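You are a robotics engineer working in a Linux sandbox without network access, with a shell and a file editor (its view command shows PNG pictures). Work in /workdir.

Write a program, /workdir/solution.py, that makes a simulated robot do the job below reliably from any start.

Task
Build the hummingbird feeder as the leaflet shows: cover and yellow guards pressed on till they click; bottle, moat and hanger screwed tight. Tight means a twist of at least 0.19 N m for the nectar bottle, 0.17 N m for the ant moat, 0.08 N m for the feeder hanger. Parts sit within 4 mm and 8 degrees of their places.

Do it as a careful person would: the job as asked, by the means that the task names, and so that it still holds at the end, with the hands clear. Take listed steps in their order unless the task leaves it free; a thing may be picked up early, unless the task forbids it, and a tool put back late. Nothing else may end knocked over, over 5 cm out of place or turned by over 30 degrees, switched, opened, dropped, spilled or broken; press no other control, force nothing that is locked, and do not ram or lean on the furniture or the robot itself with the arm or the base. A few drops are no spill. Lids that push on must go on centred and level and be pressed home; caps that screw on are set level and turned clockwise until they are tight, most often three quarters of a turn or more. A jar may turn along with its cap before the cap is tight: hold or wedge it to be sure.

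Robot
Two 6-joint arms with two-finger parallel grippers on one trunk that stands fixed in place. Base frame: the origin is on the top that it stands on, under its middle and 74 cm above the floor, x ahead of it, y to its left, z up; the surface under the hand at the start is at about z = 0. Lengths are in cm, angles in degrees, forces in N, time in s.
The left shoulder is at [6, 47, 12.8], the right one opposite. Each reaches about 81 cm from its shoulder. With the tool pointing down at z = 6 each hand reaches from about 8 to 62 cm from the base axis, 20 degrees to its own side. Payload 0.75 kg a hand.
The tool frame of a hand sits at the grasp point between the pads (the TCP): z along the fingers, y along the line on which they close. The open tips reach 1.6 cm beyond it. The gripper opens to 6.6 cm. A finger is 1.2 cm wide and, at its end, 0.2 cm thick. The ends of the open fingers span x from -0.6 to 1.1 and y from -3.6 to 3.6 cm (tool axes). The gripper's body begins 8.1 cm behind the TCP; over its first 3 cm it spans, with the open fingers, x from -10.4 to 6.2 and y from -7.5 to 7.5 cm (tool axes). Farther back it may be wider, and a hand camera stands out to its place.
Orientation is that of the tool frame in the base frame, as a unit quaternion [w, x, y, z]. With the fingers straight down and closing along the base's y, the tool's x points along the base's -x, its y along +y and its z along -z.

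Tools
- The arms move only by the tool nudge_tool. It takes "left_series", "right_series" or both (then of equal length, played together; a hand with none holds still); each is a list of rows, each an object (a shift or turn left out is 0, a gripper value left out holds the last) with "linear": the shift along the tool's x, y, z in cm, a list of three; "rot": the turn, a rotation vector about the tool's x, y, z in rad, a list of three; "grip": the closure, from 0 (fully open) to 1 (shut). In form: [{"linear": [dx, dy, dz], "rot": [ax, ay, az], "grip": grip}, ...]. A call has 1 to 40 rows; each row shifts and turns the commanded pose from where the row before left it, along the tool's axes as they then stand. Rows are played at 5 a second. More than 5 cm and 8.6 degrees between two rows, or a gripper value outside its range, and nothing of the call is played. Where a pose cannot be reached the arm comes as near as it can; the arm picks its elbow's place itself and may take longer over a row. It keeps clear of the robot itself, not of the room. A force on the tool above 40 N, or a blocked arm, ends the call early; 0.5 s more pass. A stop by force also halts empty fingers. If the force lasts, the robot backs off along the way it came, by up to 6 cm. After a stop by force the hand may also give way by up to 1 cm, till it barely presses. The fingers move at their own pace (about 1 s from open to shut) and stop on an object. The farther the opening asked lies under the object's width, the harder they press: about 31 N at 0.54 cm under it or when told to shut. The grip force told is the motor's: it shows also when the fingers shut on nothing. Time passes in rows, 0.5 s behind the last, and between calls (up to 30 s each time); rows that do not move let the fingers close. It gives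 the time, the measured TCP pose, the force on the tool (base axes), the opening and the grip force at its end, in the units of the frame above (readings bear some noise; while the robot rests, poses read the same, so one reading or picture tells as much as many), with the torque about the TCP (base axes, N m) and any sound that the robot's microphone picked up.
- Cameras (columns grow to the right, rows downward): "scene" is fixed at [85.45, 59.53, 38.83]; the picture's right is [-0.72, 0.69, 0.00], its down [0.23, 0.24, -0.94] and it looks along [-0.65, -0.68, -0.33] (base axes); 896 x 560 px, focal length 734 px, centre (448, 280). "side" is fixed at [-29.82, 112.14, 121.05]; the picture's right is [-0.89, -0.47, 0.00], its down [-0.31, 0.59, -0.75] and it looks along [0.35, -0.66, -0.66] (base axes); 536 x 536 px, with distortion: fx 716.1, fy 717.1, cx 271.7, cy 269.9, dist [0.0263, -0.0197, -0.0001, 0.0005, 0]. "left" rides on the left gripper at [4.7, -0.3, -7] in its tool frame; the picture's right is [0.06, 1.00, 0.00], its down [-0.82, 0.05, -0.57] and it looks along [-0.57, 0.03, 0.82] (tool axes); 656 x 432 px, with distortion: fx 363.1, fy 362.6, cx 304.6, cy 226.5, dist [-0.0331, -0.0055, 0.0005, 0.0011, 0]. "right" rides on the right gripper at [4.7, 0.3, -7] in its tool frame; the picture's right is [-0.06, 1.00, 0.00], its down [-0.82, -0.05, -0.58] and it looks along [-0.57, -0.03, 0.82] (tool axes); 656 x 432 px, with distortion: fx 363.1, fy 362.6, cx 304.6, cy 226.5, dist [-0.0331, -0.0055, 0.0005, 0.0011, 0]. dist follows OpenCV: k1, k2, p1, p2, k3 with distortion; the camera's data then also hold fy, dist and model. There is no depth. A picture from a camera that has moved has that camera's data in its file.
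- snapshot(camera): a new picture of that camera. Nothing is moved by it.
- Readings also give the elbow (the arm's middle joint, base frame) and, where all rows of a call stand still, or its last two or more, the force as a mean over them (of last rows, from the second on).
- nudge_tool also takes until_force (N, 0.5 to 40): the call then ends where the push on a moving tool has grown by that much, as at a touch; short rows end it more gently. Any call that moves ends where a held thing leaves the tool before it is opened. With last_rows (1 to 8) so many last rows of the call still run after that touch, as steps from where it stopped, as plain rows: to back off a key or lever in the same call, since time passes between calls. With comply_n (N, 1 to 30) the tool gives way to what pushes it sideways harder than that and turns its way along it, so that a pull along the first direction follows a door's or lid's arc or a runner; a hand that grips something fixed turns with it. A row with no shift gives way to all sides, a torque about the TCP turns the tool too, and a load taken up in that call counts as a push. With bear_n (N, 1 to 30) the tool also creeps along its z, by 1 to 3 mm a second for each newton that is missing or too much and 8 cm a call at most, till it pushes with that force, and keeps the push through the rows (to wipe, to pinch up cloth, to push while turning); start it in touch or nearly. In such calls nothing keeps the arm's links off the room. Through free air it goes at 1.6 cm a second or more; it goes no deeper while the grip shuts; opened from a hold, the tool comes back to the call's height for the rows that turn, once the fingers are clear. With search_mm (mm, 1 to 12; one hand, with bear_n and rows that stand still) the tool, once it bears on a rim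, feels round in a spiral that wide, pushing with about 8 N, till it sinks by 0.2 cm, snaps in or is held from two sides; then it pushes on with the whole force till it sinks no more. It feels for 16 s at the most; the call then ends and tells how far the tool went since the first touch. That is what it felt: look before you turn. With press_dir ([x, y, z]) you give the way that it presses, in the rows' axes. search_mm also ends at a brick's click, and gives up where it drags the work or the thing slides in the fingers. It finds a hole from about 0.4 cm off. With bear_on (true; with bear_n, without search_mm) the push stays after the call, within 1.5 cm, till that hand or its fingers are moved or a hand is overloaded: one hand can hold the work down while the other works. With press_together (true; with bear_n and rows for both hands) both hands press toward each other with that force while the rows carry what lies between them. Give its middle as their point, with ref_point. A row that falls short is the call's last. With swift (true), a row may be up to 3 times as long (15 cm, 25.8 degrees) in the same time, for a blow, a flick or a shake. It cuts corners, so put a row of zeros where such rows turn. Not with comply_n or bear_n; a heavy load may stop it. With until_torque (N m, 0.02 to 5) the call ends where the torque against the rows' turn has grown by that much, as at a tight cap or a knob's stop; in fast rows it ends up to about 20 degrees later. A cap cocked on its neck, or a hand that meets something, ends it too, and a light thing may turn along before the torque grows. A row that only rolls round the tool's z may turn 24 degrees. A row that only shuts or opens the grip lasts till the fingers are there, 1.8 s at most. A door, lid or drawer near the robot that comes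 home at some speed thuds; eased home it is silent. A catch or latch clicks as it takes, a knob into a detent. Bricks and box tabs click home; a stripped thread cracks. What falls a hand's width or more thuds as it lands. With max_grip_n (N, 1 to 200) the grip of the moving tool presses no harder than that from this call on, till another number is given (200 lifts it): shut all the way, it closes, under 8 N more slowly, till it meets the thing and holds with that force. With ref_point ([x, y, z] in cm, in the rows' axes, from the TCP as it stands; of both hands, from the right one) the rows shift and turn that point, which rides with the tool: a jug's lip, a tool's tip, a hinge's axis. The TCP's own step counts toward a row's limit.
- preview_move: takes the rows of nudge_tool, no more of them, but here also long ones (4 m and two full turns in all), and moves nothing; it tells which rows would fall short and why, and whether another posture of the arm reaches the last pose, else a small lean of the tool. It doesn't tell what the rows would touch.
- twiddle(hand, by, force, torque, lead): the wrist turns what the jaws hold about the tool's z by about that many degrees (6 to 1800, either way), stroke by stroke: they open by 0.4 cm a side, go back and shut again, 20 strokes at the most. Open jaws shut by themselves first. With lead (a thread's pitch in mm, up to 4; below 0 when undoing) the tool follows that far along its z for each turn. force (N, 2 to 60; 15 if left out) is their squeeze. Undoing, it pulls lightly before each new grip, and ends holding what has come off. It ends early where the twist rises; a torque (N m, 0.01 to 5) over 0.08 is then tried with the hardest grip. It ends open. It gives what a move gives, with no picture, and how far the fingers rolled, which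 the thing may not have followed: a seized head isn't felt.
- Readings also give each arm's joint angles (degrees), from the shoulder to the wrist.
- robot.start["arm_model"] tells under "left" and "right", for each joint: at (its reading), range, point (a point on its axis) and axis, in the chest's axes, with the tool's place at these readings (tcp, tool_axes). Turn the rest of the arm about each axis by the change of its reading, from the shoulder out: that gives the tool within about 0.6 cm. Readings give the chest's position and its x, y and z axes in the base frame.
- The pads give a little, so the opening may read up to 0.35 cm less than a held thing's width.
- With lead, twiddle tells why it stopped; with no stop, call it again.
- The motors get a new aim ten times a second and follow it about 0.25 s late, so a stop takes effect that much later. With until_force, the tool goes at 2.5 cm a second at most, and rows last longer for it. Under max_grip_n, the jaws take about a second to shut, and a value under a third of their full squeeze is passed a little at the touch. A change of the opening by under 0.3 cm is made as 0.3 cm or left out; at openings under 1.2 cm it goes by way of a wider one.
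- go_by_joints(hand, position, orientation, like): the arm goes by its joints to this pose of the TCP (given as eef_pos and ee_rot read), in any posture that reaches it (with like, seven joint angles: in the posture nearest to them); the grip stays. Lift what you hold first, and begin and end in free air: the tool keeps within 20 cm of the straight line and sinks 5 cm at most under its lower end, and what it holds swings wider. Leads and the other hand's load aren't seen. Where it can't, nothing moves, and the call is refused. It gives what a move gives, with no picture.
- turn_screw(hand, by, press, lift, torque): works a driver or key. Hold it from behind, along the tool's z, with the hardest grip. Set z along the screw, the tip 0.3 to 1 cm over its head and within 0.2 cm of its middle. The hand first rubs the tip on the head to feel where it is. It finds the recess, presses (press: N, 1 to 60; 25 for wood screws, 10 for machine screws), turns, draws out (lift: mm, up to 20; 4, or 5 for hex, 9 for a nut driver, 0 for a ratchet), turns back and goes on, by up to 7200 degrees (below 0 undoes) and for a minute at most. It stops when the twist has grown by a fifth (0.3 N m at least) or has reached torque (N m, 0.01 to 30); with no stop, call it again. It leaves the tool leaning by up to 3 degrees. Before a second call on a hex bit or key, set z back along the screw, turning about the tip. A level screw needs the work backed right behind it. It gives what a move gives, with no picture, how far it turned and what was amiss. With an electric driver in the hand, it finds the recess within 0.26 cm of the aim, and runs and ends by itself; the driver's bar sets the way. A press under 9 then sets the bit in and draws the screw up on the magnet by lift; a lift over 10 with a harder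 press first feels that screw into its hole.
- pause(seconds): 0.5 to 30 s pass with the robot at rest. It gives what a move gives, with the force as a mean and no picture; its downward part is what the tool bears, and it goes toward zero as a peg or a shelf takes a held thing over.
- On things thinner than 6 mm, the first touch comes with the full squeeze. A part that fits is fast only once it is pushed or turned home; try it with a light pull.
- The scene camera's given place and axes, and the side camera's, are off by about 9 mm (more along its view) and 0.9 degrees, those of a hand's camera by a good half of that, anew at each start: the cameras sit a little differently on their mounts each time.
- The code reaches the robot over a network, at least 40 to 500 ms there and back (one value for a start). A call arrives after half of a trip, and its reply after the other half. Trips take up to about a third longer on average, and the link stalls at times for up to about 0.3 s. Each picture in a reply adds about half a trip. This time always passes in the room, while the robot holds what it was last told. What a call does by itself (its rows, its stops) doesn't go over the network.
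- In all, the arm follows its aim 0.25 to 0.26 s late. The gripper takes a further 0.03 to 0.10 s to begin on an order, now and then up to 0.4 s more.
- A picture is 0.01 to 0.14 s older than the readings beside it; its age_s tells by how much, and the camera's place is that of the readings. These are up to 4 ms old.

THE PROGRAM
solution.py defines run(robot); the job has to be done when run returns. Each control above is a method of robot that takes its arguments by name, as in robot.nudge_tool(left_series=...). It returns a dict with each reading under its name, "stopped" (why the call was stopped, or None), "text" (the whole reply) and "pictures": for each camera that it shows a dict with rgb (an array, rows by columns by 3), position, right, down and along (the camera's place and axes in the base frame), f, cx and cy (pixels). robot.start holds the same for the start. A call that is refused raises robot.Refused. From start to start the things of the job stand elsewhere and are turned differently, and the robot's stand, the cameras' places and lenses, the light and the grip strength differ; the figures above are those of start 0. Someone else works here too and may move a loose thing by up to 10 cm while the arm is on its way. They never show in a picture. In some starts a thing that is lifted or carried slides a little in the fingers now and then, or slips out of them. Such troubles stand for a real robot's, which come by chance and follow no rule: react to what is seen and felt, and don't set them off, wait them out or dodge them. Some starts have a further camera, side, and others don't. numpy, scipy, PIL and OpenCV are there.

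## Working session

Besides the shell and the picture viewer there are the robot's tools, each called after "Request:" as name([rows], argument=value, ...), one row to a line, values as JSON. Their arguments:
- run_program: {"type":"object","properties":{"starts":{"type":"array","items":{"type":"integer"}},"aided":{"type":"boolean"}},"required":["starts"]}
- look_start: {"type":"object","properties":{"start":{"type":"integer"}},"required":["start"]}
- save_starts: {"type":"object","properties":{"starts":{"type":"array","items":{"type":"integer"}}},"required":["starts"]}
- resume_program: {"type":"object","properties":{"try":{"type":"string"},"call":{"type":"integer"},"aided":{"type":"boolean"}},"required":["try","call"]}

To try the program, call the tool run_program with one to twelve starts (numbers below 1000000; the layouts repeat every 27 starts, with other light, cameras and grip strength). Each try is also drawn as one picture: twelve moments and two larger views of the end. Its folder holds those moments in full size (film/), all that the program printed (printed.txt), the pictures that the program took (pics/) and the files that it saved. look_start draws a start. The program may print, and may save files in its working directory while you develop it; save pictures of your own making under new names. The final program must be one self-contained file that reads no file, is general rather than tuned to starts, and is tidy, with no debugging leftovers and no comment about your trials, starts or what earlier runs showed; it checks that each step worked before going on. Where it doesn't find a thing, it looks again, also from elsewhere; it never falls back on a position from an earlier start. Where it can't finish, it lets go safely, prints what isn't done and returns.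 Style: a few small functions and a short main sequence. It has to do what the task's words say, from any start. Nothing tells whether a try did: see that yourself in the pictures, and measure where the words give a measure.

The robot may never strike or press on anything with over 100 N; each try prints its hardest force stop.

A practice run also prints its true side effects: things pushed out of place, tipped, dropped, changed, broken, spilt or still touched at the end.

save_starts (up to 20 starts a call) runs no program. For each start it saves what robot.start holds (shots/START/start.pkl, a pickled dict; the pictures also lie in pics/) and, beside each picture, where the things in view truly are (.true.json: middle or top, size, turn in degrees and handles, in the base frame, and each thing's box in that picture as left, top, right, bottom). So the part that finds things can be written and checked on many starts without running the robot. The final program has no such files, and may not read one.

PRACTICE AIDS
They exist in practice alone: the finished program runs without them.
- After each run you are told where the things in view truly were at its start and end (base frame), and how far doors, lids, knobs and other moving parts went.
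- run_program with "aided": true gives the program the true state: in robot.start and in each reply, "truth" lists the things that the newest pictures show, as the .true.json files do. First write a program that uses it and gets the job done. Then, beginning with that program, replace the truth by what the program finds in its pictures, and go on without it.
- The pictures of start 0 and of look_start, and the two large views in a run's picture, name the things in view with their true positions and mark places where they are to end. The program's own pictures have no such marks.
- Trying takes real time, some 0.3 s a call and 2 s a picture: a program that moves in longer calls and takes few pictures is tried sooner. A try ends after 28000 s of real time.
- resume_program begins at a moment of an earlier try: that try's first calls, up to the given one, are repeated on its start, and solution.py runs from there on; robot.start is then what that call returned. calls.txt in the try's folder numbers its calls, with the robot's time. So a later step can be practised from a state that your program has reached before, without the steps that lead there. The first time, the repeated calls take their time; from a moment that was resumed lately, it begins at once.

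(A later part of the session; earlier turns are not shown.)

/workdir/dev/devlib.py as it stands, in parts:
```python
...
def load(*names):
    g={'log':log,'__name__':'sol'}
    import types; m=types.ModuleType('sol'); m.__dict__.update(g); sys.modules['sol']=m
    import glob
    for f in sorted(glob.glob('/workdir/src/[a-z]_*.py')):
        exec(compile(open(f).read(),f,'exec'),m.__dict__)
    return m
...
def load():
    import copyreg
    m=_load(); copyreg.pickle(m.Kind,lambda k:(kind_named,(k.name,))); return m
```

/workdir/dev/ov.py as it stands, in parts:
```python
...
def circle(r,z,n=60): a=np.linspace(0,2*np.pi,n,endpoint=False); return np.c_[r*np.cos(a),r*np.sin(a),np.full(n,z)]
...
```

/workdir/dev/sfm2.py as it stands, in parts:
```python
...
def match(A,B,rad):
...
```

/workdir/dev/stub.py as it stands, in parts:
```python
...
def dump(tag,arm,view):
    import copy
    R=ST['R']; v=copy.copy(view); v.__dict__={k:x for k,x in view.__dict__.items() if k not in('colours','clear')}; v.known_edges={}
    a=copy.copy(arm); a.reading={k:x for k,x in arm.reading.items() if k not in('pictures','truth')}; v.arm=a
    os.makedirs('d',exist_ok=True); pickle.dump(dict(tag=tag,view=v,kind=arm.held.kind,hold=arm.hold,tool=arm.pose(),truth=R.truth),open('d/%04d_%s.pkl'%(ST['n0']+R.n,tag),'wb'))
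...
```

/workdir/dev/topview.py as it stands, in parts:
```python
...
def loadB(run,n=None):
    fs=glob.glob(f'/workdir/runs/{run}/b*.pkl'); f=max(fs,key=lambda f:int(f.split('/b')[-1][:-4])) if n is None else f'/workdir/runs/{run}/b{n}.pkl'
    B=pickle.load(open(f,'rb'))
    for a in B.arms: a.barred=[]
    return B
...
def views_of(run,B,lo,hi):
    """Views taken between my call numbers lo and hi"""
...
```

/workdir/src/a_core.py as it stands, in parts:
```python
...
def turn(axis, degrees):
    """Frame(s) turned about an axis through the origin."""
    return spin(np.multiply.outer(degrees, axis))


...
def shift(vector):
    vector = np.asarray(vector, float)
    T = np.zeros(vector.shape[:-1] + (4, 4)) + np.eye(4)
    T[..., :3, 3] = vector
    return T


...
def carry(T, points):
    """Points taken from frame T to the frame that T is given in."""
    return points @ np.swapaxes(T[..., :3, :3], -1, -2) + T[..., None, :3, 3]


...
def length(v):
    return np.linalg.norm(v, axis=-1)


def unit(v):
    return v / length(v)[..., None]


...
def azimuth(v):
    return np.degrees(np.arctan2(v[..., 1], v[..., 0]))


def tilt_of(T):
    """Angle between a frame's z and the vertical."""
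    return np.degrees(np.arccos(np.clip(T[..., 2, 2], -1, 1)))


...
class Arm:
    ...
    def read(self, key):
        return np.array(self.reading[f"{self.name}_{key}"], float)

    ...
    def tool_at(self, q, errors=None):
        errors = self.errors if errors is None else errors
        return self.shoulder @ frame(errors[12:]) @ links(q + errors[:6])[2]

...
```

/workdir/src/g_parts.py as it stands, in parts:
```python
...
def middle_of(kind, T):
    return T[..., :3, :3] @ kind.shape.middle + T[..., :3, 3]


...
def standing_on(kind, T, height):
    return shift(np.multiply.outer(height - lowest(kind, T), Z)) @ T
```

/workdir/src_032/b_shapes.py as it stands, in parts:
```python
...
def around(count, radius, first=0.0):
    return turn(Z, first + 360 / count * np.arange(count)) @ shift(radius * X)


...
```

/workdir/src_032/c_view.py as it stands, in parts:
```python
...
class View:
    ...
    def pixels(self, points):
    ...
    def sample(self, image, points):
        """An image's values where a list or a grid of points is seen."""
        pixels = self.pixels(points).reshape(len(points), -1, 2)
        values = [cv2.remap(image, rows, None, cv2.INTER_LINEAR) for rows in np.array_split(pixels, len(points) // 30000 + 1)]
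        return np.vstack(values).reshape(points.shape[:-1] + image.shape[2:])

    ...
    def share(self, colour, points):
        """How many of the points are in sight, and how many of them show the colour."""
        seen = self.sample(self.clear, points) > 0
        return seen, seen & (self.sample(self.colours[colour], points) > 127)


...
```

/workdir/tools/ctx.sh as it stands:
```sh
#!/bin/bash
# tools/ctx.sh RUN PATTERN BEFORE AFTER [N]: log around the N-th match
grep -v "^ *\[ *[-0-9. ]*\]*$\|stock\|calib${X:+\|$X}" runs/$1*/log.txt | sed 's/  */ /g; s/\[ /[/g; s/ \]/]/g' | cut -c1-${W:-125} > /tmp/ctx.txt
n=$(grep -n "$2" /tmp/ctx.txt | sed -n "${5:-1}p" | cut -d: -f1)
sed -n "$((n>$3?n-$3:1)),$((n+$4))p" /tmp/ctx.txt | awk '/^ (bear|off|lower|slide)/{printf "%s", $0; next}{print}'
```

```bash
cd /workdir; for s in 33 41 42; do echo "#### $s"; grep -n "TROUBLE\|inspect bee\|plan bee\|gripped\|SEEN bee\|left at" runs/033_start$s/log.txt | sed 's/  */ /g; s/\[ /[/g; s/ \]/]/g' | awk '/inspect bee/{f=1} f' | cut -c1-150 | head -24; done
```

```text
#### 33
212:inspect bee guard 0.97 moved [-0.03 0.09 -0.01] tilt 0.00 at [22.18 10.28 1.5] ERR [-0.52 0.08 -0.] t0 y0
213:plan bee guard left pitch 0 grip 0 cost 0.03 stop None
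220: gripped 1.45 32.6 [0.4 0.3 4.8]
233: left at 4.92 0
246:SEEN bee guard 0.81 [0.56 0.25 0.04] 0.06 ERR [-0.61 0.05 0.04] t0 y0
251:inspect bee guard 0.75 moved [0. 0.02 0.] tilt 0.00 at [38.78 34.54 0.81] ERR [-0.52 0.04 0.01] t0 y0
252:plan bee guard left pitch 0 grip 0 cost 0.20 stop None
258: gripped 1.45 32.9 [0.7 1.2 4.3]
273: left at 4.87 0
285:SEEN bee guard 0.77 [-0.24 0.42 0.03] 0.04 ERR [-0.56 0. 0.03] t0 y0
290:inspect bee guard 0.91 moved [-0.01 0.05 -0.] tilt 180.00 at [17.01 27.51 0.8] ERR [-0.49 0.21 -0.] t180 y0
291:plan bee guard left pitch -150 grip 1 cost 3.41 stop (array([10.77, 14. , 2.04]), np.float64(105.00000000000001))
297: gripped 1.45 33.0 [-0.5 -1.2 4.2]
311:inspect bee guard 0.74 moved [0.99 0.1 -1.05] tilt 0.00 at [11.03 14.09 0.8] ERR [-0.47 0.19 0.] t90 y0
312:plan bee guard left pitch 0 grip 0 cost 0.03 stop None
318: gripped 1.52 32.7 [0.4 -0.5 5.4]
382:TROUBLE the bee guard does not go on
428:inspect bee guard 0.86 moved [0.06 0.02 0.05] tilt 96.32 at [14.16 -1.92 0.8] ERR [-0.44 0.18 -0.] t90 y0
429:plan bee guard left pitch -75 grip 0 cost 6.11 stop None
435: gripped 1.44 33.2 [-0.4 0.9 2.6]
505:TROUBLE the bee guard does not go on
551:inspect bee guard 0.98 moved [-0.01 -0.01 0.] tilt 0.00 at [43.71 33.78 0.8] ERR [-0.49 -0.02 0.] t0 y0
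552:plan bee guard left pitch 0 grip 0 cost 0.03 stop None
558: gripped 1.43 32.7 [0.1 1. 3.2]
#### 41
261:inspect bee guard 1.01 moved [-0.03 0.01 -0.] tilt 0.00 at [48.91 18.22 0.8] ERR [-0.09 0.32 0.] t0 y0
262:plan bee guard left pitch -15 grip 0 cost 0.54 stop None
268: gripped 1.44 33.0 [-2.4 1.5 0.2]
285: left at 4.82 1
289:SEEN bee guard 0.83 [-0.04 -0.03 0.19] 0.08 ERR [0.06 0.22 0.19] t0 y0
294:inspect bee guard 0.90 moved [0.24 0.04 0.2] tilt 94.10 at [19.28 -2.09 0.96] ERR [0.28 0.11 0.16] t90 y0
295:plan bee guard left pitch 60 grip 0 cost 5.48 stop None
303: gripped 1.34 32.7 [-0.1 1.7 2.6]
375:TROUBLE the bee guard does not go on
423:inspect bee guard 0.86 moved [-0.01 0.01 0.02] tilt 90.30 at [11.89 -18.83 0.83] ERR [0.19 -0.03 0.03] t90 y0
424:plan bee guard right pitch 90 grip 0 cost 0.39 stop (array([16.77, -14. , 2.04]), np.float64(105.00000000000001))
430: gripped 1.44 32.8 [0.4 -0.5 3.]
442:inspect bee guard 0.77 moved [0.65 -0.69 -1.15] tilt 63.89 at [16.59 -14.62 0.78] ERR [0.19 0.08 -0.02] t90 y0
443:plan bee guard right pitch 45 grip 0 cost 2.66 stop None
449: gripped 1.45 33.5 [-1.5 -0.3 3.9]
456:TROUBLE the feeder is not where it was
505:inspect bee guard 0.97 moved [-0.01 -0.02 0.] tilt 0.00 at [43.91 25.9 0.8] ERR [-0.19 0.3 0.] t0 y0
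506:plan bee guard left pitch -30 grip 0 cost 2.43 stop None
513: gripped 1.45 32.3 [2.3 0.7 3.8]
528: left at 4.79 1
532:SEEN bee guard 0.80 [0.04 0.13 0.11] 0.08 ERR [0.18 0.26 0.11] t0 y0
537:inspect bee guard 0.99 moved [0.02 -0.04 -0.] tilt 0.00 at [11.97 -17.28 0.81] ERR [0.17 0.02 0.01] t0 y0
538:plan bee guard right pitch 0 grip 0 cost 0.03 stop None
544: gripped 1.43 33.3 [-1. -1.4 6.8]
#### 42
220:inspect bee guard 0.89 moved [0.06 0.05 -0.] tilt 0.00 at [52.85 34.6 0.79] ERR [0.35 -0.2 -0.01] t0 y0
221:plan bee guard left pitch 0 grip 0 cost 0.03 stop None
227: gripped 1.44 32.5 [-2.3 -0.4 2.6]
242: left at 4.87 1
245:SEEN bee guard 0.86 [0.12 0.13 0.07] 0.08 ERR [0.04 -0.11 0.07] t0 y0
250:inspect bee guard 0.98 moved [0.01 0. -0.] tilt 0.00 at [3.99 6.59 0.8] ERR [0.09 0.09 -0.] t0 y0
251:plan bee guard left pitch -15 grip 0 cost 1.07 stop None
256: gripped 1.41 32.5 [-0.8 0.5 5.4]
275: left at 4.84 1
279:SEEN bee guard 0.91 [0.02 0.12 0.15] 0.02 ERR [0.02 -0.14 0.15] t0 y0
285:inspect bee guard 1.00 moved [-0.04 0.11 0.01] tilt 0.00 at [29.47 9.84 1.5] ERR [0.07 -0.06 -0.] t0 y0
286:plan bee guard right pitch -15 grip 0 cost 0.53 stop None
292: gripped 1.43 32.4 [-1.4 -2. 0.6]
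309: left at 4.88 1
312:SEEN bee guard 0.96 [-0.14 -0.21 0.12] 0.11 ERR [-0.08 -0.08 0.12] t0 y0
318:inspect bee guard 0.99 moved [0.01 0. -0.] tilt 0.00 at [19.98 35.46 0.8] ERR [0.28 -0.04 -0.] t0 y0
319:plan bee guard left pitch 15 grip 0 cost 1.20 stop None
325: gripped 1.44 32.9 [0.4 -0.6 3.6]
385:TROUBLE the bee guard does not go on
433:inspect bee guard 0.97 moved [0.02 0.01 0.01] tilt 0.00 at [16.11 -5.85 0.81] ERR [0.01 0.05 0.01] t0 y0
434:plan bee guard right pitch 0 grip 0 cost 0.03 stop None
439: gripped 1.45 33.2 [0.4 -0.4 3.9]
456: left at 4.80 1
459:SEEN bee guard 0.68 [0.01 -0.08 0.08] 0.10 ERR [-0.06 0.05 0.08] t0 y0
```

```bash
cd /workdir; for s in 43 44 32; do echo "#### $s"; X=" off \|travel" W=150 tools/ctx.sh 033_start$s "bottle does not sit" 12 9 1 | cut -c1-330; done
```

```text
#### 43
 slide [0. 0. 0.] 0.16 387 hold nectar bottle gap 5.20 ERR [0.07 0.1 -1.5] t179 y0
 goal ERR [0.17 0.09 0.02] t0 y-1
 lower 1.00 [0.07 0.05 0.94] 0.10 lower 0.50 [0.04 -0.06 0.29] 0.20 lower 0.00 [0.06 -0.04 0.03] 0.20 bear 0.09 12.23 bear 0.70 11.77 bear 2.43 11.23 bear 4.97 11.17 left at 2.46 0
SEEN bottle's stud 0.01 [-0.54 -1.57 0.19] 1.87 ERR [0.62 -1.15 0.59] t177 y0
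TROUBLE the nectar bottle does not sit right
== CP 698 t753 todo 3 05:41
 locate cover 0.43 [-0.04 -0. 0.] ERR [0.13 0.17 0.03] t0 y-1
TROUBLE the nectar bottle is not to be found
== CP 790 t847 todo 3 05:42
 locate cover 0.44 [0.19 0. -0.01] ERR [0.18 0.1 0.01] t0 y0
TROUBLE the nectar bottle is not to be found
== CP 881 t943 todo 3 05:43
 locate cover 0.58 [-0.02 0. -0.] ERR [0.2 0.11 0.02] t0 y0
inspect nectar bottle 0.75 moved [-1.25 0.66 0.01] tilt 89.95 at [20.2 -42.35 2.71] ERR [-1.3 0.85 0.01] t90 y0
#### 44
 slide [0. 0. 0.] 0.68 379 hold nectar bottle gap 5.25 ERR [-0.63 -1.26 0.06] t90 y0
 slide [0. 0. 0.] 0.57 379 hold nectar bottle gap 5.25 ERR [-0.37 0.08 -1.43] t179 y0
 goal ERR [-0.24 0.11 0.02] t0 y0
 lower 1.00 [-0.01 -0.08 1.03] -1.80 lower 0.50 [0.01 -0.08 0.63] 0.30 lower 0.00 [-0.02 0.02 0.13] -0.30 bear 0.28 12.16 bear 4.03 11.64 left at 2.79 0
SEEN bottle's stud 0.00 [0.19 0.66 0.] 1.42 ERR [-0.59 1.01 0.4] t170 y0
TROUBLE the nectar bottle does not sit right
== CP 1040 t1177 todo 3 05:47
 locate cover 0.37 [0. -0.01 -0.02] ERR [-0.25 0.06 0.] t0 y0
TROUBLE the nectar bottle is not to be found
== CP 1133 t1274 todo 3 05:49
#### 32
 goal ERR [0.28 0.26 0.02] t0 y5
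 lower 1.00 [-0.01 -0.06 1.02] 1.10 lower 0.50 [0.06 0.1 0.68] 1.40 lower 0.00 [0.05 0.01 0.09] 1.60 bear 0.32 12.73 bear 0.76 12.33 bear 0.74 11.96 bear 0.46 11.74 bear 2.12 11.31 bear 5.07 11.27 left at 2.40 0
SEEN bottle's stud 0.00 [-0.69 -0.15 0.] 1.75 ERR [0.05 -0.09 0.4] t177 y0
TROUBLE the nectar bottle does not sit right
== CP 708 t1036 todo 3 05:45
 locate cover 0.41 [0.02 0. -0.03] ERR [0.3 0.23 -0.01] t0 y5
inspect nectar bottle 0.30 moved [0.06 0.31 -0.] tilt 0.00 at [26.81 -13.87 10.9] ERR [0.11 0.23 0.4] t177 y0
TROUBLE the nectar bottle is not where it was
== CP 810 t1182 todo 3 05:47
 locate cover 0.54 [-0.02 -0.02 -0.04] ERR [0.28 0.21 -0.02] t0 y0
TROUBLE the nectar bottle is not to be found
== CP 901 t1314 todo 3 05:49
 locate cover 0.57 [-0.01 0.01 -0.03] ERR [0.26 0.22 -0.] t0 y0
```

```bash
cd /workdir; grep -h "SEEN bottle\|SEEN ant\|SEEN hanger" runs/033_start*/log.txt | sed 's/  */ /g; s/\[ /[/g; s/ \]/]/g' | cut -c6-120 | sort | awk '{print}' | head -70
```

```text
ant moat 0.73 [-0.02 -0.14 0.01] 2.79 ERR [0.19 0.35 0.02] t0 y0
ant moat 0.75 [-0.07 0.06 -0.04] 1.98 ERR [0.13 0.3 -0.03] t0 y0
ant moat 0.76 [-0.09 0.09 0.04] 1.64 ERR [-0.67 -0.05 0.05] t0 y0
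ant moat 0.77 [-0.13 0.34 0.07] 1.37 ERR [0.52 0.1 0.08] t0 y0
ant moat 0.77 [0.02 -0.11 0.01] 3.03 ERR [0.61 -0.01 0.02] t0 y0
ant moat 0.78 [0.15 0.22 0.13] 2.82 ERR [0.29 0.59 0.14] t0 y0
ant moat 0.80 [0.07 0.07 -0.06] 1.65 ERR [-0.6 0.2 -0.05] t0 y0
ant moat 0.81 [-0.06 0.32 0.07] 1.52 ERR [-0.16 -0.33 0.08] t0 y0
ant moat 0.82 [-0.02 0.16 0.07] 2.06 ERR [-0.04 -0.02 0.08] t0 y0
ant moat 0.82 [-0.09 0.1 0.08] 1.65 ERR [0.29 0.23 0.09] t0 y0
ant moat 0.82 [0.02 0.07 -0.11] 1.67 ERR [-0.14 -0.2 -0.1] t0 y0
ant moat 0.82 [0.03 0.09 0.09] 1.71 ERR [0.06 -0.04 0.1] t0 y0
ant moat 0.82 [0.04 0.18 0.07] 1.75 ERR [0.26 0.35 0.08] t0 y0
ant moat 0.83 [-0.05 0.1 0.05] 2.86 ERR [0.44 0.17 0.06] t0 y0
ant moat 0.83 [-0.07 -0.05 -0.01] 2.60 ERR [0.27 0.28 -0.] t0 y0
ant moat 0.89 [-0.05 0.01 -0.] 0.38 ERR [0.38 0.18 0.01] t0 y0
bottle's stud 0.00 [-0.69 -0.15 0.] 1.75 ERR [0.05 -0.09 0.4] t177 y0
bottle's stud 0.00 [0.19 0.66 0.] 1.42 ERR [-0.59 1.01 0.4] t170 y0
bottle's stud 0.01 [-0.33 -1.59 0.23] 1.40 ERR [0.81 -1.16 0.63] t179 y0
bottle's stud 0.01 [-0.54 -1.57 0.19] 1.87 ERR [0.62 -1.15 0.59] t177 y0
bottle's stud 0.98 [-0.45 -0.54 0.23] 0.19 ERR [0.24 -0.42 0.23] t0 y0
bottle's stud 1.30 [0.01 -0.01 0.05] 0.00 ERR [0.53 0.18 0.05] t0 y0
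bottle's stud 1.31 [-0.09 0.05 0.01] 0.32 ERR [-0.04 -0.07 0.01] t0 y0
bottle's stud 1.35 [-0.03 0.03 0.1] 0.00 ERR [0.25 0.41 0.1] t0 y0
bottle's stud 1.36 [0.04 0. 0.05] 0.00 ERR [0.57 0.04 0.05] t0 y0
bottle's stud 1.36 [0.06 -0.03 0.] 0.30 ERR [0.26 0.14 0.] t0 y0
bottle's stud 1.38 [-0.02 0.01 -0.01] 0.00 ERR [0.32 0.25 -0.01] t0 y0
bottle's stud 1.39 [-0.05 0.11 0.01] 0.45 ERR [0.42 0.12 0.01] t0 y0
bottle's stud 1.39 [0.03 0.05 0.03] 0.00 ERR [0.15 0.28 0.03] t0 y0
bottle's stud 1.39 [0.08 0.06 0.03] 0.42 ERR [-0.59 0.07 0.03] t0 y0
bottle's stud 1.39 [0.1 0.03 0.09] 0.23 ERR [0.26 0.41 0.09] t0 y0
bottle's stud 1.45 [-0.1 0.27 0.] 0.41 ERR [0.31 0.3 0.] t0 y0
bottle's stud 1.46 [-0.01 0.05 0.06] 0.00 ERR [-0.7 0.05 0.06] t0 y0
bottle's stud 1.46 [0.12 -0.02 0.05] 0.38 ERR [-0.14 -0.33 0.05] t0 y0
bottle's stud 1.48 [0.01 -0.01 0.07] 0.00 ERR [-0.01 -0.1 0.07] t0 y0
bottle's stud 1.51 [0.07 -0.01 -0.06] 0.00 ERR [-0.12 -0.16 -0.06] t0 y0
hanger 0.46 [-0.09 0.1 -0.11] 6.09 ERR [-0.08 -0.26 -0.1] t0 y0
hanger 0.64 [-0.08 0.04 0.] 2.56 ERR [-0.3 -0.29 -0.08] t0 y0
hanger 0.67 [-0.06 0.08 0.08] 2.40 ERR [-0.66 0.12 0.09] t0 y0
hanger 0.67 [-0.13 0.11 -0.07] 3.47 ERR [0.46 0.18 -0.06] t0 y0
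hanger 0.69 [-0.1 0.1 -0.07] 1.96 ERR [0.19 0.26 -0.05] t0 y0
hanger 0.70 [0.18 0.1 -0.07] 3.13 ERR [-0.67 0.13 -0.06] t0 y0
hanger 0.71 [0.1 0.01 0.05] 1.85 ERR [0.22 0.43 0.07] t0 y0
hanger 0.72 [0.31 0.34 -0.03] 1.72 ERR [0.65 0.04 -0.02] t0 y0
hanger 0.73 [-0.02 -0.06 0.05] 1.29 ERR [0.12 0.21 0.06] t0 y0
hanger 0.75 [-0.01 0.22 -0.01] 4.17 ERR [0.56 0.03 -0.] t0 y0
hanger 0.76 [0.05 -0.04 0.05] 1.65 ERR [0.21 0.48 -0.04] t0 y0
hanger 0.77 [0.04 0.05 -0.05] 1.62 ERR [0.28 0.21 -0.04] t0 y0
hanger 0.82 [0.11 -0.08 0.05] 0.43 ERR [0.2 0.21 0.06] t0 y0
hanger 0.85 [-0.01 -0.04 -0.01] 1.23 ERR [0.41 0.21 -0.1] t0 y0
```

```bash
cd /workdir; grep "inspect nectar\|stock nectar" runs/033_start*/log.txt | sed 's/  */ /g; s/\[ /[/g; s/ \]/]/g; s/runs.033_start//; s/.log.txt//; s/nectar bottle//' | cut -c1-130 | head -50; cat dev/topview.py
```

```text
27:stock  0.70 [50.53 15.86 2.56] 90.91
27:inspect  0.76 moved [-0.17 0.07 0.25] tilt 90.40 at [50.36 15.93 2.81] ERR [-0.14 -0.37 0.11] t90 y0
32:stock  0.64 [50.9 3.23 2.74] 89.25
32:inspect  0.63 moved [-0.07 1.44 0.06] tilt 90.30 at [50.83 4.67 2.8] ERR [0.23 1.77 0.1] t90 y0
32:inspect  0.30 moved [0.06 0.31 -0.] tilt 0.00 at [26.81 -13.87 10.9] ERR [0.11 0.23 0.4] t177 y0
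32:stock  0.65 [35.94 -35.86 2.63] 90.74
32:inspect  0.68 moved [-0.08 0.05 0.18] tilt 89.70 at [35.86 -35.81 2.81] ERR [0.36 0.29 0.11] t90 y0
33:stock  0.58 [44.35 8.98 7.4] 0.00
33:inspect  0.40 moved [0.04 -0.05 0.01] tilt 0.00 at [44.4 8.94 7.41] ERR [-0.6 -0.06 0.01] t0 y0
36:stock  0.79 [40.86 39.09 2.7] 89.89
37:stock  0.56 [48.18 10.2 2.6] 89.12
40:stock  0.48 [13.15 -3.98 2.69] 89.22
40:inspect  0.71 moved [0.16 0.1 -0.08] tilt 89.99 at [13.31 -3.87 2.61] ERR [0.51 0.03 -0.09] t90 y0
41:stock  0.62 [30.55 35.37 2.57] 90.21
41:inspect  0.58 moved [-0.08 0.06 0.1] tilt 89.77 at [30.47 35.43 2.67] ERR [-0.33 0.23 -0.03] t90 y0
42:stock  1.06 [39.51 12.23 7.39] 0.00
42:inspect  0.88 moved [0.01 -0.02 -0.01] tilt 0.00 at [39.52 12.21 7.38] ERR [0.12 -0.19 -0.02] t0 y0
43:stock  0.51 [53.46 5.84 2.77] 90.13
43:inspect  0.68 moved [-0.01 -0.01 0.05] tilt 89.67 at [53.45 5.83 2.83] ERR [1.25 0.93 0.13] t90 y0
43:stock  0.75 [21.45 -43.02 2.7] 89.92
43:inspect  0.75 moved [-1.25 0.66 0.01] tilt 89.95 at [20.2 -42.35 2.71] ERR [-1.3 0.85 0.01] t90 y0
44:stock  0.63 [45.23 5.38 2.78] 89.31
44:inspect  0.69 moved [-0.32 -1.37 -0.05] tilt 89.31 at [44.91 4.01 2.73] ERR [-0.49 -1.29 0.03] t90 y0
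45:stock  0.85 [38.91 8.1 2.72] 89.83
45:inspect  0.75 moved [0.03 -0.02 0.03] tilt 89.65 at [38.94 8.09 2.75] ERR [0.44 0.19 0.05] t90 y0
46:stock  0.61 [45.3 8.85 3.16] 82.66
46:inspect  0.74 moved [0.09 -0.01 -0.13] tilt 83.76 at [45.39 8.84 3.03] ERR [0.29 0.54 0.03] t84 y0
import sys; sys.path.insert(0,'/workdir/dev')
from stub import *
def loadB(run,n=None):
    fs=glob.glob(f'/workdir/runs/{run}/b*.pkl'); f=max(fs,key=lambda f:int(f.split('/b')[-1][:-4])) if n is None else f'/workdir/runs/{run}/b{n}.pkl'
    B=pickle.load(open(f,'rb'))
    for a in B.arms: a.barred=[]
    return B
def topview(B,c=(28,5),half=45,px=420):
    g=table_grid((c[0]-half,c[1]-half),(px,px),2*half/px); im=np.full((px,px,3),235,np.uint8)
    col={'red':(0,0,200),'green':(0,140,0),'white':(255,255,255),'yellow':(0,220,220),'milky':(230,200,160)}
    for z in (0.3,0.9,1.3,2,3,4.5,6,12):
        p=g+np.float32([0,0,z])
        for sh,T in B.fixtures: im[sh.distance(carry(inv(T),p))<0]=(90,130-int(5*z),160)
        for q in B.parts: im[q.kind.shape.distance(carry(inv(q.T),p))<0]=col[q.kind.colour]
    return im[::-1,::-1].copy()
def views_of(run,B,lo,hi):
    """Views taken between my call numbers lo and hi"""
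    import re,json,copy
    txt=open(f'/workdir/runs/{run}/calls_full.txt').read().split('--- ')[1:]; out=[]; k=0
    pics=[f for f in sorted(glob.glob(f'/workdir/runs/{run}/pics/*.png'),key=lambda f:int(f.split('/')[-1].split('_')[0])) if not f.split('/')[-1].startswith('000_')]
    for i,t in enumerate(txt):
        n,tool=t.split()[:2]
        if tool!='snapshot': last=t; continue
        f=pics[k]; k+=1; name=re.search(r"'camera': '(\w+)'",t)[1]
        if lo<=int(n)<=hi and name!='scene':
            arm=[a for a in B.arms if a.name==name][0]
            arm.reading={**arm.reading,**{name+'_'+key:json.loads(re.search(name+'_'+key+r': (.*)',last)[1]) for key in('joint angles','finger_gap')}}
            p=json.load(open(f[:-3]+'json')); p['rgb']=cv2.imread(f)[...,::-1].copy(); v=View(p,arm); v.n=int(n); out.append(v)
    return out
```

```bash
cd /workdir; cat > dev/cases.py <<'E'
"""inspect cases: the two views taken just before each 'inspect' of a kind"""
from topview import *
import re
def cases(run,name):
    """(bench before, views, logged line) for the first inspect after each checkpoint"""
    L=open(f'/workdir/runs/{run}/log.txt').read().splitlines(); cp=None; out=[]
    for l in L:
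        m=re.match(r'== CP (\d+)',l)
        if m: cp=int(m[1]); tr=prev.startswith('TROUBLE')
        if l.startswith('inspect'):
            if cp is not None and not tr and l.startswith('inspect '+name):
                B=loadB(run,cp); out.append((B,views_of(run,B,cp,cp+30)[:2],l))
            cp=None
        prev=l
    return out
def draw(v,kind,T,size=260,half=None):
    im=v.rgb[...,::-1].copy()
    for sh in kind.looks.values():
        for p in v.pixels(carry(T,sh.skin[::2])): cv2.circle(im,(int(p[0]),int(p[1])),1,(255,0,0),-1)
    return im
E
cat > /tmp/t.py <<'E'
import sys; sys.path.insert(0,'/workdir/dev')
from cases import *
ims=[]
for s in (32,43,44):
    B,vs,l=cases(f'033_start{s}','nectar')[0]
    ims.append(np.hstack([cv2.resize(v.rgb[...,::-1],None,fx=.6,fy=.6,interpolation=cv2.INTER_AREA) for v in vs]))
cv2.imwrite('view/m.png',np.vstack(ims))
E
python3 /tmp/t.py
```

```text
(no output)
```

View /workdir/view/m.png

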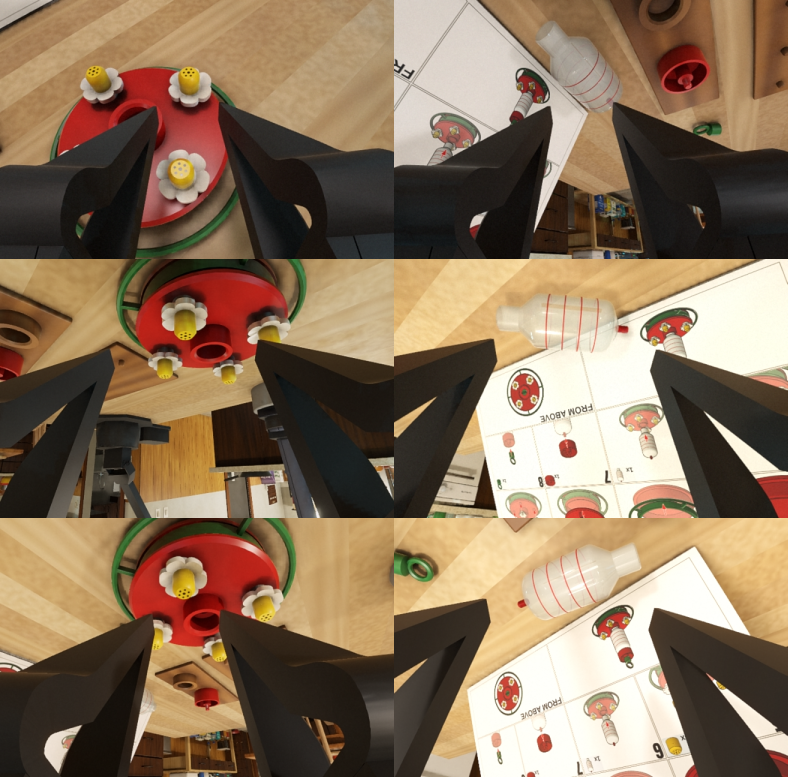

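```bash
cd /workdir; sed -i 's/views_of(run,B,cp,cp+30)\[:2\]/views_of(run,B,cp+2,cp+30)[:2]/' dev/cases.py; cat > /tmp/t.py <<'E'
import sys; sys.path.insert(0,'/workdir/dev')
from cases import *
rows=[]
for s,n,pl in ((41,None,(19.28,-2.09,.8)),(33,None,(11.03,14.09,.8)),(41,None,(16.59,-14.62,.8)),(33,None,(14.16,-1.92,.8))):
    run=f'033_start{s}'; B=loadB(run); vs=views_of(run,B,250,1000); pl=np.array(pl)
    vs=[v for v in vs if length(v.eye-pl)<20 and v.share('yellow',pl[None])[1][0]][:5]
    print([(v.n,round(float(length(v.eye-pl)),1)) for v in vs])
    r=[]
    for v in vs:
        c=v.pixels(pl[None])[0]; h=363*1.6/length(v.eye-pl)
        r.append(cv2.resize(cv2.getRectSubPix(v.rgb,(int(2*h),int(2*h)),tuple(map(float,c)))[...,::-1],(170,170),interpolation=cv2.INTER_CUBIC))
    rows.append(np.hstack(r+[np.zeros((170,170,3),np.uint8)]*(5-len(r))))
cv2.imwrite('view/m.png',np.vstack(rows))
E
python3 /tmp/t.py
```

```text
[(382, 19.6), (487, 15.8), (490, 15.9)]
[(469, 16.4), (477, 14.0), (483, 9.8)]
[(702, 17.3), (705, 16.4), (710, 14.0), (716, 9.7)]
[(646, 15.2), (650, 15.3), (665, 12.8)]
```

View /workdir/view/m.png

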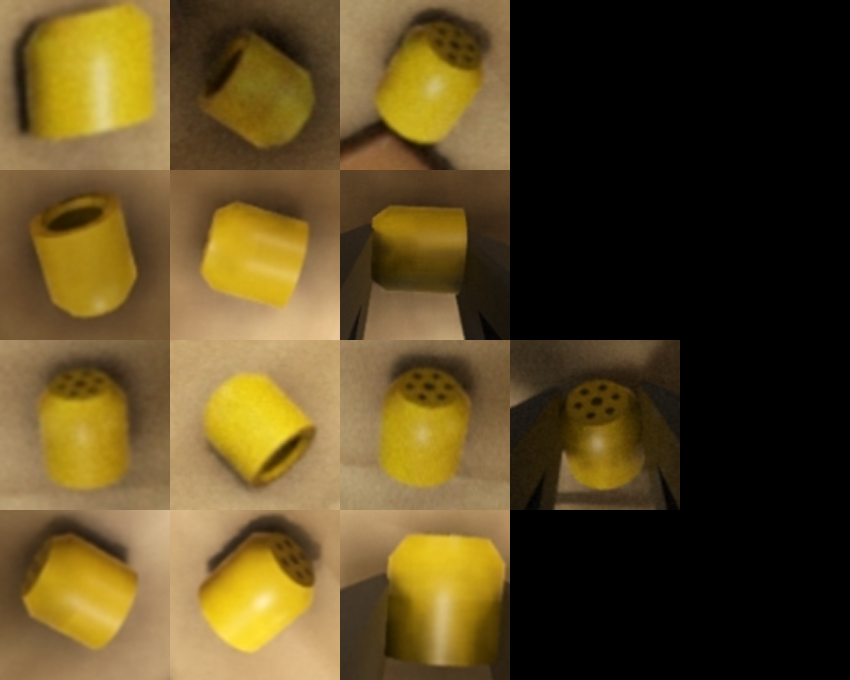

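```bash
cd /workdir; cat > /tmp/mk.py <<'E'
import sys; sys.path.insert(0,'/workdir/dev')
from cases import *
import copy
out=[]
for run in sorted(os.path.basename(r) for r in glob.glob('runs/03[23]_start*')):
    L=[l for l in open(f'runs/{run}/log.txt') if l.startswith('inspect bee')]
    if not L: continue
    B=loadB(run); vs=None; k=0
    for l in L:
        pl=np.array(re.search(r'at \[(.*?)\]',l)[1].split(),float); t=int(re.search(r' t(\d+) y',l)[1])
        if t==0:
            k+=1
            if k>1: continue
        vs=vs or views_of(run,B,100,3000)
        near=[v for v in vs if 13<length(v.eye-pl)<23 and v.share('yellow',pl[None])[1][0] and length(np.cross(unit(pl-v.eye),v.arm.tool_at(v.q)[:3,:3]@SIGHT))<.2]
        pairs=[(a,b) for a,b in zip(near,near[1:]) if b.n-a.n<8]
        if pairs:
            for v in pairs[0]: v.__dict__.pop('colours',None); v.arm.reading={}
            out.append((run,t,pl,pairs[0],l))
pickle.dump(out,open('/tmp/guards.pkl','wb')); print([(r[0][2:3]+r[0][-2:],r[1]) for r in out])
E
time python3 /tmp/mk.py
```

```text
[('229', 0), ('230', 0), ('231', 0), ('233', 0), ('233', 180), ('233', 180), ('233', 180), ('233', 180), ('233', 180), ('235', 0), ('238', 0), ('327', 0), ('332', 0), ('333', 0), ('333', 180), ('333', 90), ('333', 90), ('333', 90), ('337', 0), ('340', 0), ('341', 0), ('341', 90), ('342', 0), ('343', 0), ('344', 0), ('346', 0)]
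real	0m42.854s
user	0m38.564s
sys	0m1.:00s
```

```bash
cd /workdir; cat > /tmp/t.py <<'E'
import sys; sys.path.insert(0,'/workdir/dev')
from cases import *
D=pickle.load(open('/tmp/guards.pkl','rb'))
def ends(views,T):
    out=[]
    for view in views:
        facing = unit(view.eye - middle_of(GUARD, T)) @ T[:3, 2]
        rings = [carry(T, around(12, r)[:, :3, 3] + (1.6 if facing > 0 else 0) * Z) for r in (0.1,0.25,0.35)]
        body=np.median(view.sample(view.rgb[...,1],carry(T,GUARD.shape.inside)))+5
        out+=[facing,np.log((view.sample(view.rgb[...,1],np.vstack(rings)).mean()+5)/body)]
    return np.round(out,2)
for run,t,pl,vs,l in D:
    if t==0 and run[-1] not in '03': continue
    floor=0.7 if pl[2]>1.2 else 0
    G=[turn(Y,0),turn(Y,180)]+[turn(Z,h)@turn(Y,90) for h in range(0,360,30)]
    res=[]
    for g in G:
        T=standing_on(GUARD,shift(pl)@g@shift(-GUARD.shape.middle),floor)
        T,q=fit(GUARD,vs,T,(2,2,.05,.001,.001,30),0.5,60); res.append((q,T))
    res.sort(key=lambda r:-r[0]); seen=[]; s=''
    for q,T in res:
        if any(T[:3,2]@o>.9 for o in seen) or len(seen)>=3: continue
        seen.append(T[:3,2]); s+=' | %.2f t%d h%d %s'%(q,round(tilt_of(T)),azimuth(T[:3,2]),ends(vs,T))
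    print(run[-2:],t,re.sub(r'\s+',' ',s))
E
python3 /tmp/t.py
```

```text
30 0  | 1.00 t0 h-82 [ 0.85 -0.05 0.72 -0.04] | 0.79 t90 h35 [-0.12 -0.08 -0.69 -0.38] | 0.75 t90 h132 [ 0.51 -0.5 0.04 -0.56]
33 0  | 0.97 t0 h3 [ 0.88 0.02 0.85 -0. ] | 0.65 t90 h-120 [-0.33 -0.51 0.52 -0.65] | 0.65 t90 h92 [ 0.45 -0.7 -0.43 -0.38]
33 180  | 0.93 t180 h-165 [-0.85 -0.36 -0.85 -0.36] | 0.63 t90 h12 [ 0.49 -0.32 -0.49 -0.16] | 0.61 t90 h-164 [-0.49 -0.26 0.49 -0.33]
33 180  | 0.93 t180 h-167 [-0.85 -0.36 -0.85 -0.36] | 0.63 t90 h12 [ 0.49 -0.32 -0.49 -0.16] | 0.61 t90 h-164 [-0.49 -0.26 0.49 -0.33]
33 180  | 0.93 t180 h-167 [-0.85 -0.36 -0.85 -0.36] | 0.63 t90 h12 [ 0.49 -0.33 -0.49 -0.16] | 0.61 t90 h-164 [-0.49 -0.26 0.49 -0.33]
33 180  | 0.93 t180 h-168 [-0.85 -0.36 -0.85 -0.36] | 0.63 t90 h12 [ 0.49 -0.33 -0.49 -0.16] | 0.61 t90 h-164 [-0.49 -0.26 0.49 -0.33]
33 180  | 0.93 t180 h-167 [-0.85 -0.36 -0.85 -0.36] | 0.63 t90 h12 [ 0.49 -0.33 -0.49 -0.16] | 0.61 t90 h-164 [-0.49 -0.26 0.49 -0.33]
33 0  | 0.97 t0 h-12 [ 0.88 -0.01 0.85 -0. ] | 0.72 t90 h-126 [-0.3 -0.47 0.52 -0.62] | 0.70 t90 h55 [ 0.29 -0.55 -0.53 -0.43]
33 180  | 0.94 t180 h-115 [-0.85 -0.25 -0.87 -0.4 ] | 0.65 t0 h-74 [ 0.85 -0.12 0.88 -0.21] | 0.63 t90 h176 [-0.39 -0.15 0.47 -0.3 ]
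33 90  | 0.97 t90 h-164 [ 0.27 -0.84 0.47 -1.09] | 0.83 t90 h12 [-0.3 -0.18 -0.46 -0.74] | 0.53 t90 h-105 [-0.21 -0.41 0.64 -0.53]
33 90  | 1.04 t90 h91 [ 0.04 -0.25 0.64 -0.89] | 0.83 t90 h-94 [-0.1 0.01 -0.62 -0.72] | 0.78 t180 h30 [-0.88 0.14 -0.76 0.07]
33 90  | 0.91 t90 h45 [-0.66 -1.24 0.03 -0.1 ] | 0.67 t90 h-127 [ 0.64 -0.85 0.02 -0.19] | 0.58 t0 h84 [0.75 0.22 0.86 0.08]
40 0  | 1.03 t0 h12 [ 0.88 -0.1 0.85 -0.08] | 0.80 t90 h-148 [-0.4 -0.52 0.51 -0.47] | 0.79 t90 h31 [ 0.38 -0.64 -0.52 -0.32]
41 90  | 1.05 t90 h-179 [ 0.5 -0.74 -0.33 -1.06] | 0.94 t90 h-2 [-0.51 -0.49 0.33 -0.51] | 0.70 t0 h126 [0.86 0.04 0.91 0.03]
43 0  | 0.95 t0 h-6 [ 0.88 -0.08 0.95 -0.28] | 0.93 t180 h82 [-0.88 0. -0.96 -0.16] | 0.87 t90 h158 [ 0.47 -0.41 0.29 -0.39]
```

```bash
cd /workdir; sed -n 428,470p runs/033_start33/log.txt | grep -v "travel\| off " | sed 's/  */ /g; s/\[ /[/g; s/ \]/]/g' | cut -c1-110 | head -24; for s in 32 33 37 41 44; do echo "#### $s"; X=" off \|travel" W=130 tools/ctx.sh 033_start$s "feeder is not where" 5 0 1 | cut -c1-250; done
```

```text
inspect bee guard 0.86 moved [0.06 0.02 0.05] tilt 96.32 at [14.16 -1.92 0.8] ERR [-0.44 0.18 -0.] t90 y0
plan bee guard left pitch -75 grip 0 cost 6.11 stop None
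 confirm bee guard 0.67 [0.02 -0.02 -0.13 -0.07 -0.21 -0.01] ERR [-0.56 0.13 -0.] t90 y0
 at grasp [-0.04 -0.04 -0.08 0.09 -0.07 0.32] [0.5 0.1 0.9]
 gripped 1.44 33.2 [-0.4 0.9 2.6]
 slide [0. 0. 0.] 0.56 371
 hold bee guard gap 1.43 ERR [-0.49 0.14 0.04] t90 y0
 REFUSED go_by_joints it found no way there; nothing moved
 REFUSED go_by_joints it found no way there; nothing moved
 slide [0. 0. 0.] 0.29 371
 hold bee guard gap 1.43 ERR [-0.61 0.13 -0.01] t174 y0
 locate cover 2.40 [0.01 0.13 0.01] ERR [-0.59 0.19 0.03] t0 y0
 goal ERR [-0.59 0.19 0.02] t0 y0
 lower 0.52 [0.03 -0.11 0.79] 0.40
 lower 0.00 [0.04 -0.22 0.8] 4.80
 lower -0.25 [0.03 -0.26 0.8] 7.00
 slide [0. 0. 0.] 0.25 371
 hold bee guard gap 1.43 ERR [-0.5 0.23 0.01] t174 y0
 locate cover 2.95 [-0. -0.07 0.01] ERR [-0.69 0.23 0.04] t0 y0
 goal ERR [-0.69 0.23 0.02] t0 y2
 lower 0.52 [0. -0.08 0.71] 1.80
 lower 0.00 [0. -0.17 0.73] 6.50
 slide [-0.03 0.03 -1.2] 0.33 371
 hold bee guard gap 1.43 ERR [-0.52 0.07 0.04] t174 y0
#### 32
 slide [0. 0. 0.] 0.76 323 hold flower gap 2.85 ERR [-0.01 0.19 0.09] t50 y0
 slide [0. 0. 0.] 0.60 323 hold flower gap 2.85 ERR [0.16 0.38 0.06] t0 y0
 locate cover 0.07 [-0.02 -0.21 0.] ERR [0.31 -0.03 0.03] t0 y0
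TROUBLE the feeder is not where it was
#### 33
 slide [0. 0. 0.] 0.42 313 hold bee guard gap 1.45 ERR [-0.63 0.27 0.13] t90 y0
 slide [0. 0. 0.] 0.13 313 hold bee guard gap 1.45 ERR [-0.83 0.32 0.06] t2 y0
 locate cover 0.00 [0.02 -0.03 0.] ERR [-0.65 0.03 0.03] t0 y0
TROUBLE the feeder is not where it was
#### 37
 slide [0. 0. 0.] 0.55 202 hold bee guard gap 1.41 ERR [-0.38 0.31 -0.] t0 y0
 slide [0. 0. 0.] 0.51 202 hold bee guard gap 1.41 ERR [-0.36 0.22 -0.06] t0 y0
 locate cover 0.02 [-0.05 0.15 -0.] ERR [5.64 4.11 -3.38] t1 y0
TROUBLE the feeder is not where it was
#### 41
 slide [0. 0. 0.] 0.38 234 hold bee guard gap 1.45 ERR [0.07 -0.02 -0.01] t88 y0
 slide [0. 0. 0.] 0.31 234 hold bee guard gap 1.45 ERR [0.15 -0.02 0.08] t25 y0
 locate cover 0.00 [0. 0. 0.] ERR [0.18 0.17 0.02] t0 y0
TROUBLE the feeder is not where it was
#### 44
 slide [0. 0. 0.] 0.69 271 hold flower gap 3.27 ERR [-0.31 0.02 0.09] t0 y0
 slide [-0.02 0. 0.] 0.45 271 hold flower gap 3.27 ERR [-0.48 0.11 -0.04] t0 y0
 locate cover 0.09 [-0.17 -0.11 -0.] ERR [-0.41 -0. 0.02] t0 y0
TROUBLE the feeder is not where it was
```

```bash
cd /workdir; for s in 36 42 44 27; do echo "#### $s"; X="XX" W=130 tools/ctx.sh 033_start$s "not in the fingers" 12 0 1 | awk '/^inspect/{f=1} f' | cut -c1-250; done
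```

```text
#### 36
inspect flower 0.68 moved [0.09 -0.04 0.01] tilt 0.00 at [18.19 43.15 0.79] ERR [-0.11 0.15 -0.01] t0 y0
plan flower left pitch 15 grip 0 cost 1.77 stop None
 travel left [-23.99 -21.13 145.82 1.73 69.58 10.84] 1 0
 confirm flower 0.93 [0.04 0.02 0.01 -0. -0. 0.01] ERR [-0.09 0.18 -0.] t0 y0
 off [-0.1 0.09 -0.12] off [-0.09 0.05 -0.07] off [-0.06 0.03 -0.03] at grasp [-0.08 -0.01 -0.97 -0.09 -0.17 0.03] [0.3 -1.8 1.2]
 gripped 0.00 22.2 [-0.2 -0.9 1.8]
TROUBLE the flower is not in the fingers
#### 42
inspect hanger 0.74 moved [-0.03 0.08 0.04] tilt 90.48 at [18.27 40.89 0.98] ERR [0.37 0.09 -0.12] t90 y0
plan hanger left pitch 120 grip 0 cost 3.02 stop (array([18.21, 16. , 1.07]), np.float64(89.99999999999999))
 travel left [-62.93 -11.4 143.23 17.22 74.68 19.29] 1 0
 confirm hanger 0.95 [-0.05 0. -0.06 0.32 -0.03 0.02] ERR [0.42 0.03 -0.13] t90 y0
 off [-0. 0.59 -0.8] off [0.04 0.47 -0.73] off [0.05 0.45 -0.73] off [0.03 0.49 -0.69] at grasp [-0.2 0.2 -2.43 0.03 -0.03 0.13] [0.5 -0.8 1.2]
 gripped 0.00 26.0 [0.5 -0.2 -0.1]
TROUBLE the hanger is not in the fingers
#### 44
inspect bee guard 1.04 moved [0.02 -0.01 -0.] tilt 0.00 at [6.5 4.47 0.8] ERR [-0.2 0.07 -0.] t0 y0
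plan bee guard left pitch -15 grip 0 cost 0.49 stop None
 travel left [-86.39 9.13 112.2 -7.6 43.33 21.25] 3 0
 confirm bee guard 1.08 [-0.02 0.02 0. 0. 0. 0.01] ERR [-0.21 0.1 0.] t0 y0
 off [-0.13 -0.02 -0.19] off [0.03 -0.03 -0.02] at grasp [0. 0.07 -1.01 -0.19 -0.12 -0.17] [0.4 2. 0.3]
 gripped 0.00 25.8 [-0.3 1.4 0.5]
TROUBLE the bee guard is not in the fingers
#### 27
inspect bee guard 0.95 moved [-0.02 0. 0.] tilt 0.00 at [39.23 -4.81 0.8] ERR [-0.17 -0.31 0.] t0 y0
plan bee guard right pitch 0 grip 0 cost 0.05 stop None
 travel right [49.72 40.48 58.71 5.75 80.09 51.92] 1 0
 confirm bee guard 1.02 [0.05 -0.02 -0. 0. -0. 0.05] ERR [-0.12 -0.33 0.] t0 y0
 off [-0.13 -0.02 -0.13] off [-0.04 -0.01 0.07] at grasp [-0.06 -0.02 -0.13 -0.09 -0.25 0.01] [0.6 0. 1.2]
 gripped 0.00 25.8 [-0.9 -0.4 0.4]
TROUBLE the bee guard is not in the fingers
```

```bash
cd /workdir; cat runs/033_start{36,42,44}/calls_full.txt | grep -v "^left_\|^right_\|^time_s\|^chest\|^---\|^$\|^picture\|^heard" | sed 's/[0-9.-]\+/N/g' | cut -c1-260 | sort | uniq -c | sort -rn | head -12; grep -h -i "short\|near as" runs/033_start{36,42,44}/calls_full.txt | head -8 | cut -c1-300; python3 - <<'E'
import pickle
s=pickle.load(open('/workdir/shots/0/start.pkl','rb')); print(s['arm_model']['left']['range'])
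E
grep -rl preview_move runs/*/calls_full.txt | head -3
```

```text
    825 taken
    454 left joints allow a turn about the tool's z of: [N, N]
    325 right joints allow a turn about the tool's z of: [N, N]
     28 left hand out of reach, approached as far as the arm can: row N (row N: the arm would meet the robot's body; short by N cm and N degrees)
      4 stopped in row N (right hand): the torque grew by the amount asked; the commanded pose is now the measured one
      1 right hand out of reach, approached as far as the arm can: row N (row N: the arm would meet the robot's body; short by N cm and N degrees)
left hand out of reach, approached as far as the arm can: row 2 (row 2: the arm would meet the robot's body; short by 0.3 cm and 0.0 degrees)
left hand out of reach, approached as far as the arm can: row 2 (row 2: the arm would meet the robot's body; short by 0.6 cm and 0.0 degrees)
left hand out of reach, approached as far as the arm can: row 2 (row 2: the arm would meet the robot's body; short by 0.7 cm and 0.0 degrees)
left hand out of reach, approached as far as the arm can: row 1 (row 1: the arm would meet the robot's body; short by 0.4 cm and 0.0 degrees)
left hand out of reach, approached as far as the arm can: row 1 (row 1: the arm would meet the robot's body; short by 0.3 cm and 0.0 degrees)
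left hand out of reach, approached as far as the arm can: row 2 (row 2: the arm would meet the robot's body; short by 0.6 cm and 0.0 degrees)
left hand out of reach, approached as far as the arm can: row 4 (row 4: the arm would meet the robot's body; short by 0.4 cm and 0.0 degrees)
left hand out of reach, approached as far as the arm can: row 2 (row 2: the arm would meet the robot's body; short by 0.8 cm and 0.0 degrees)
[[-175.0, 175.0], [-104.0, 70.0], [0.0, 0.0], [2.0, 178.0], [-175.0, 175.0], [-105.0, 126.0], [-175.0, 175.0]]
runs/016_start27/calls_full.txt
```

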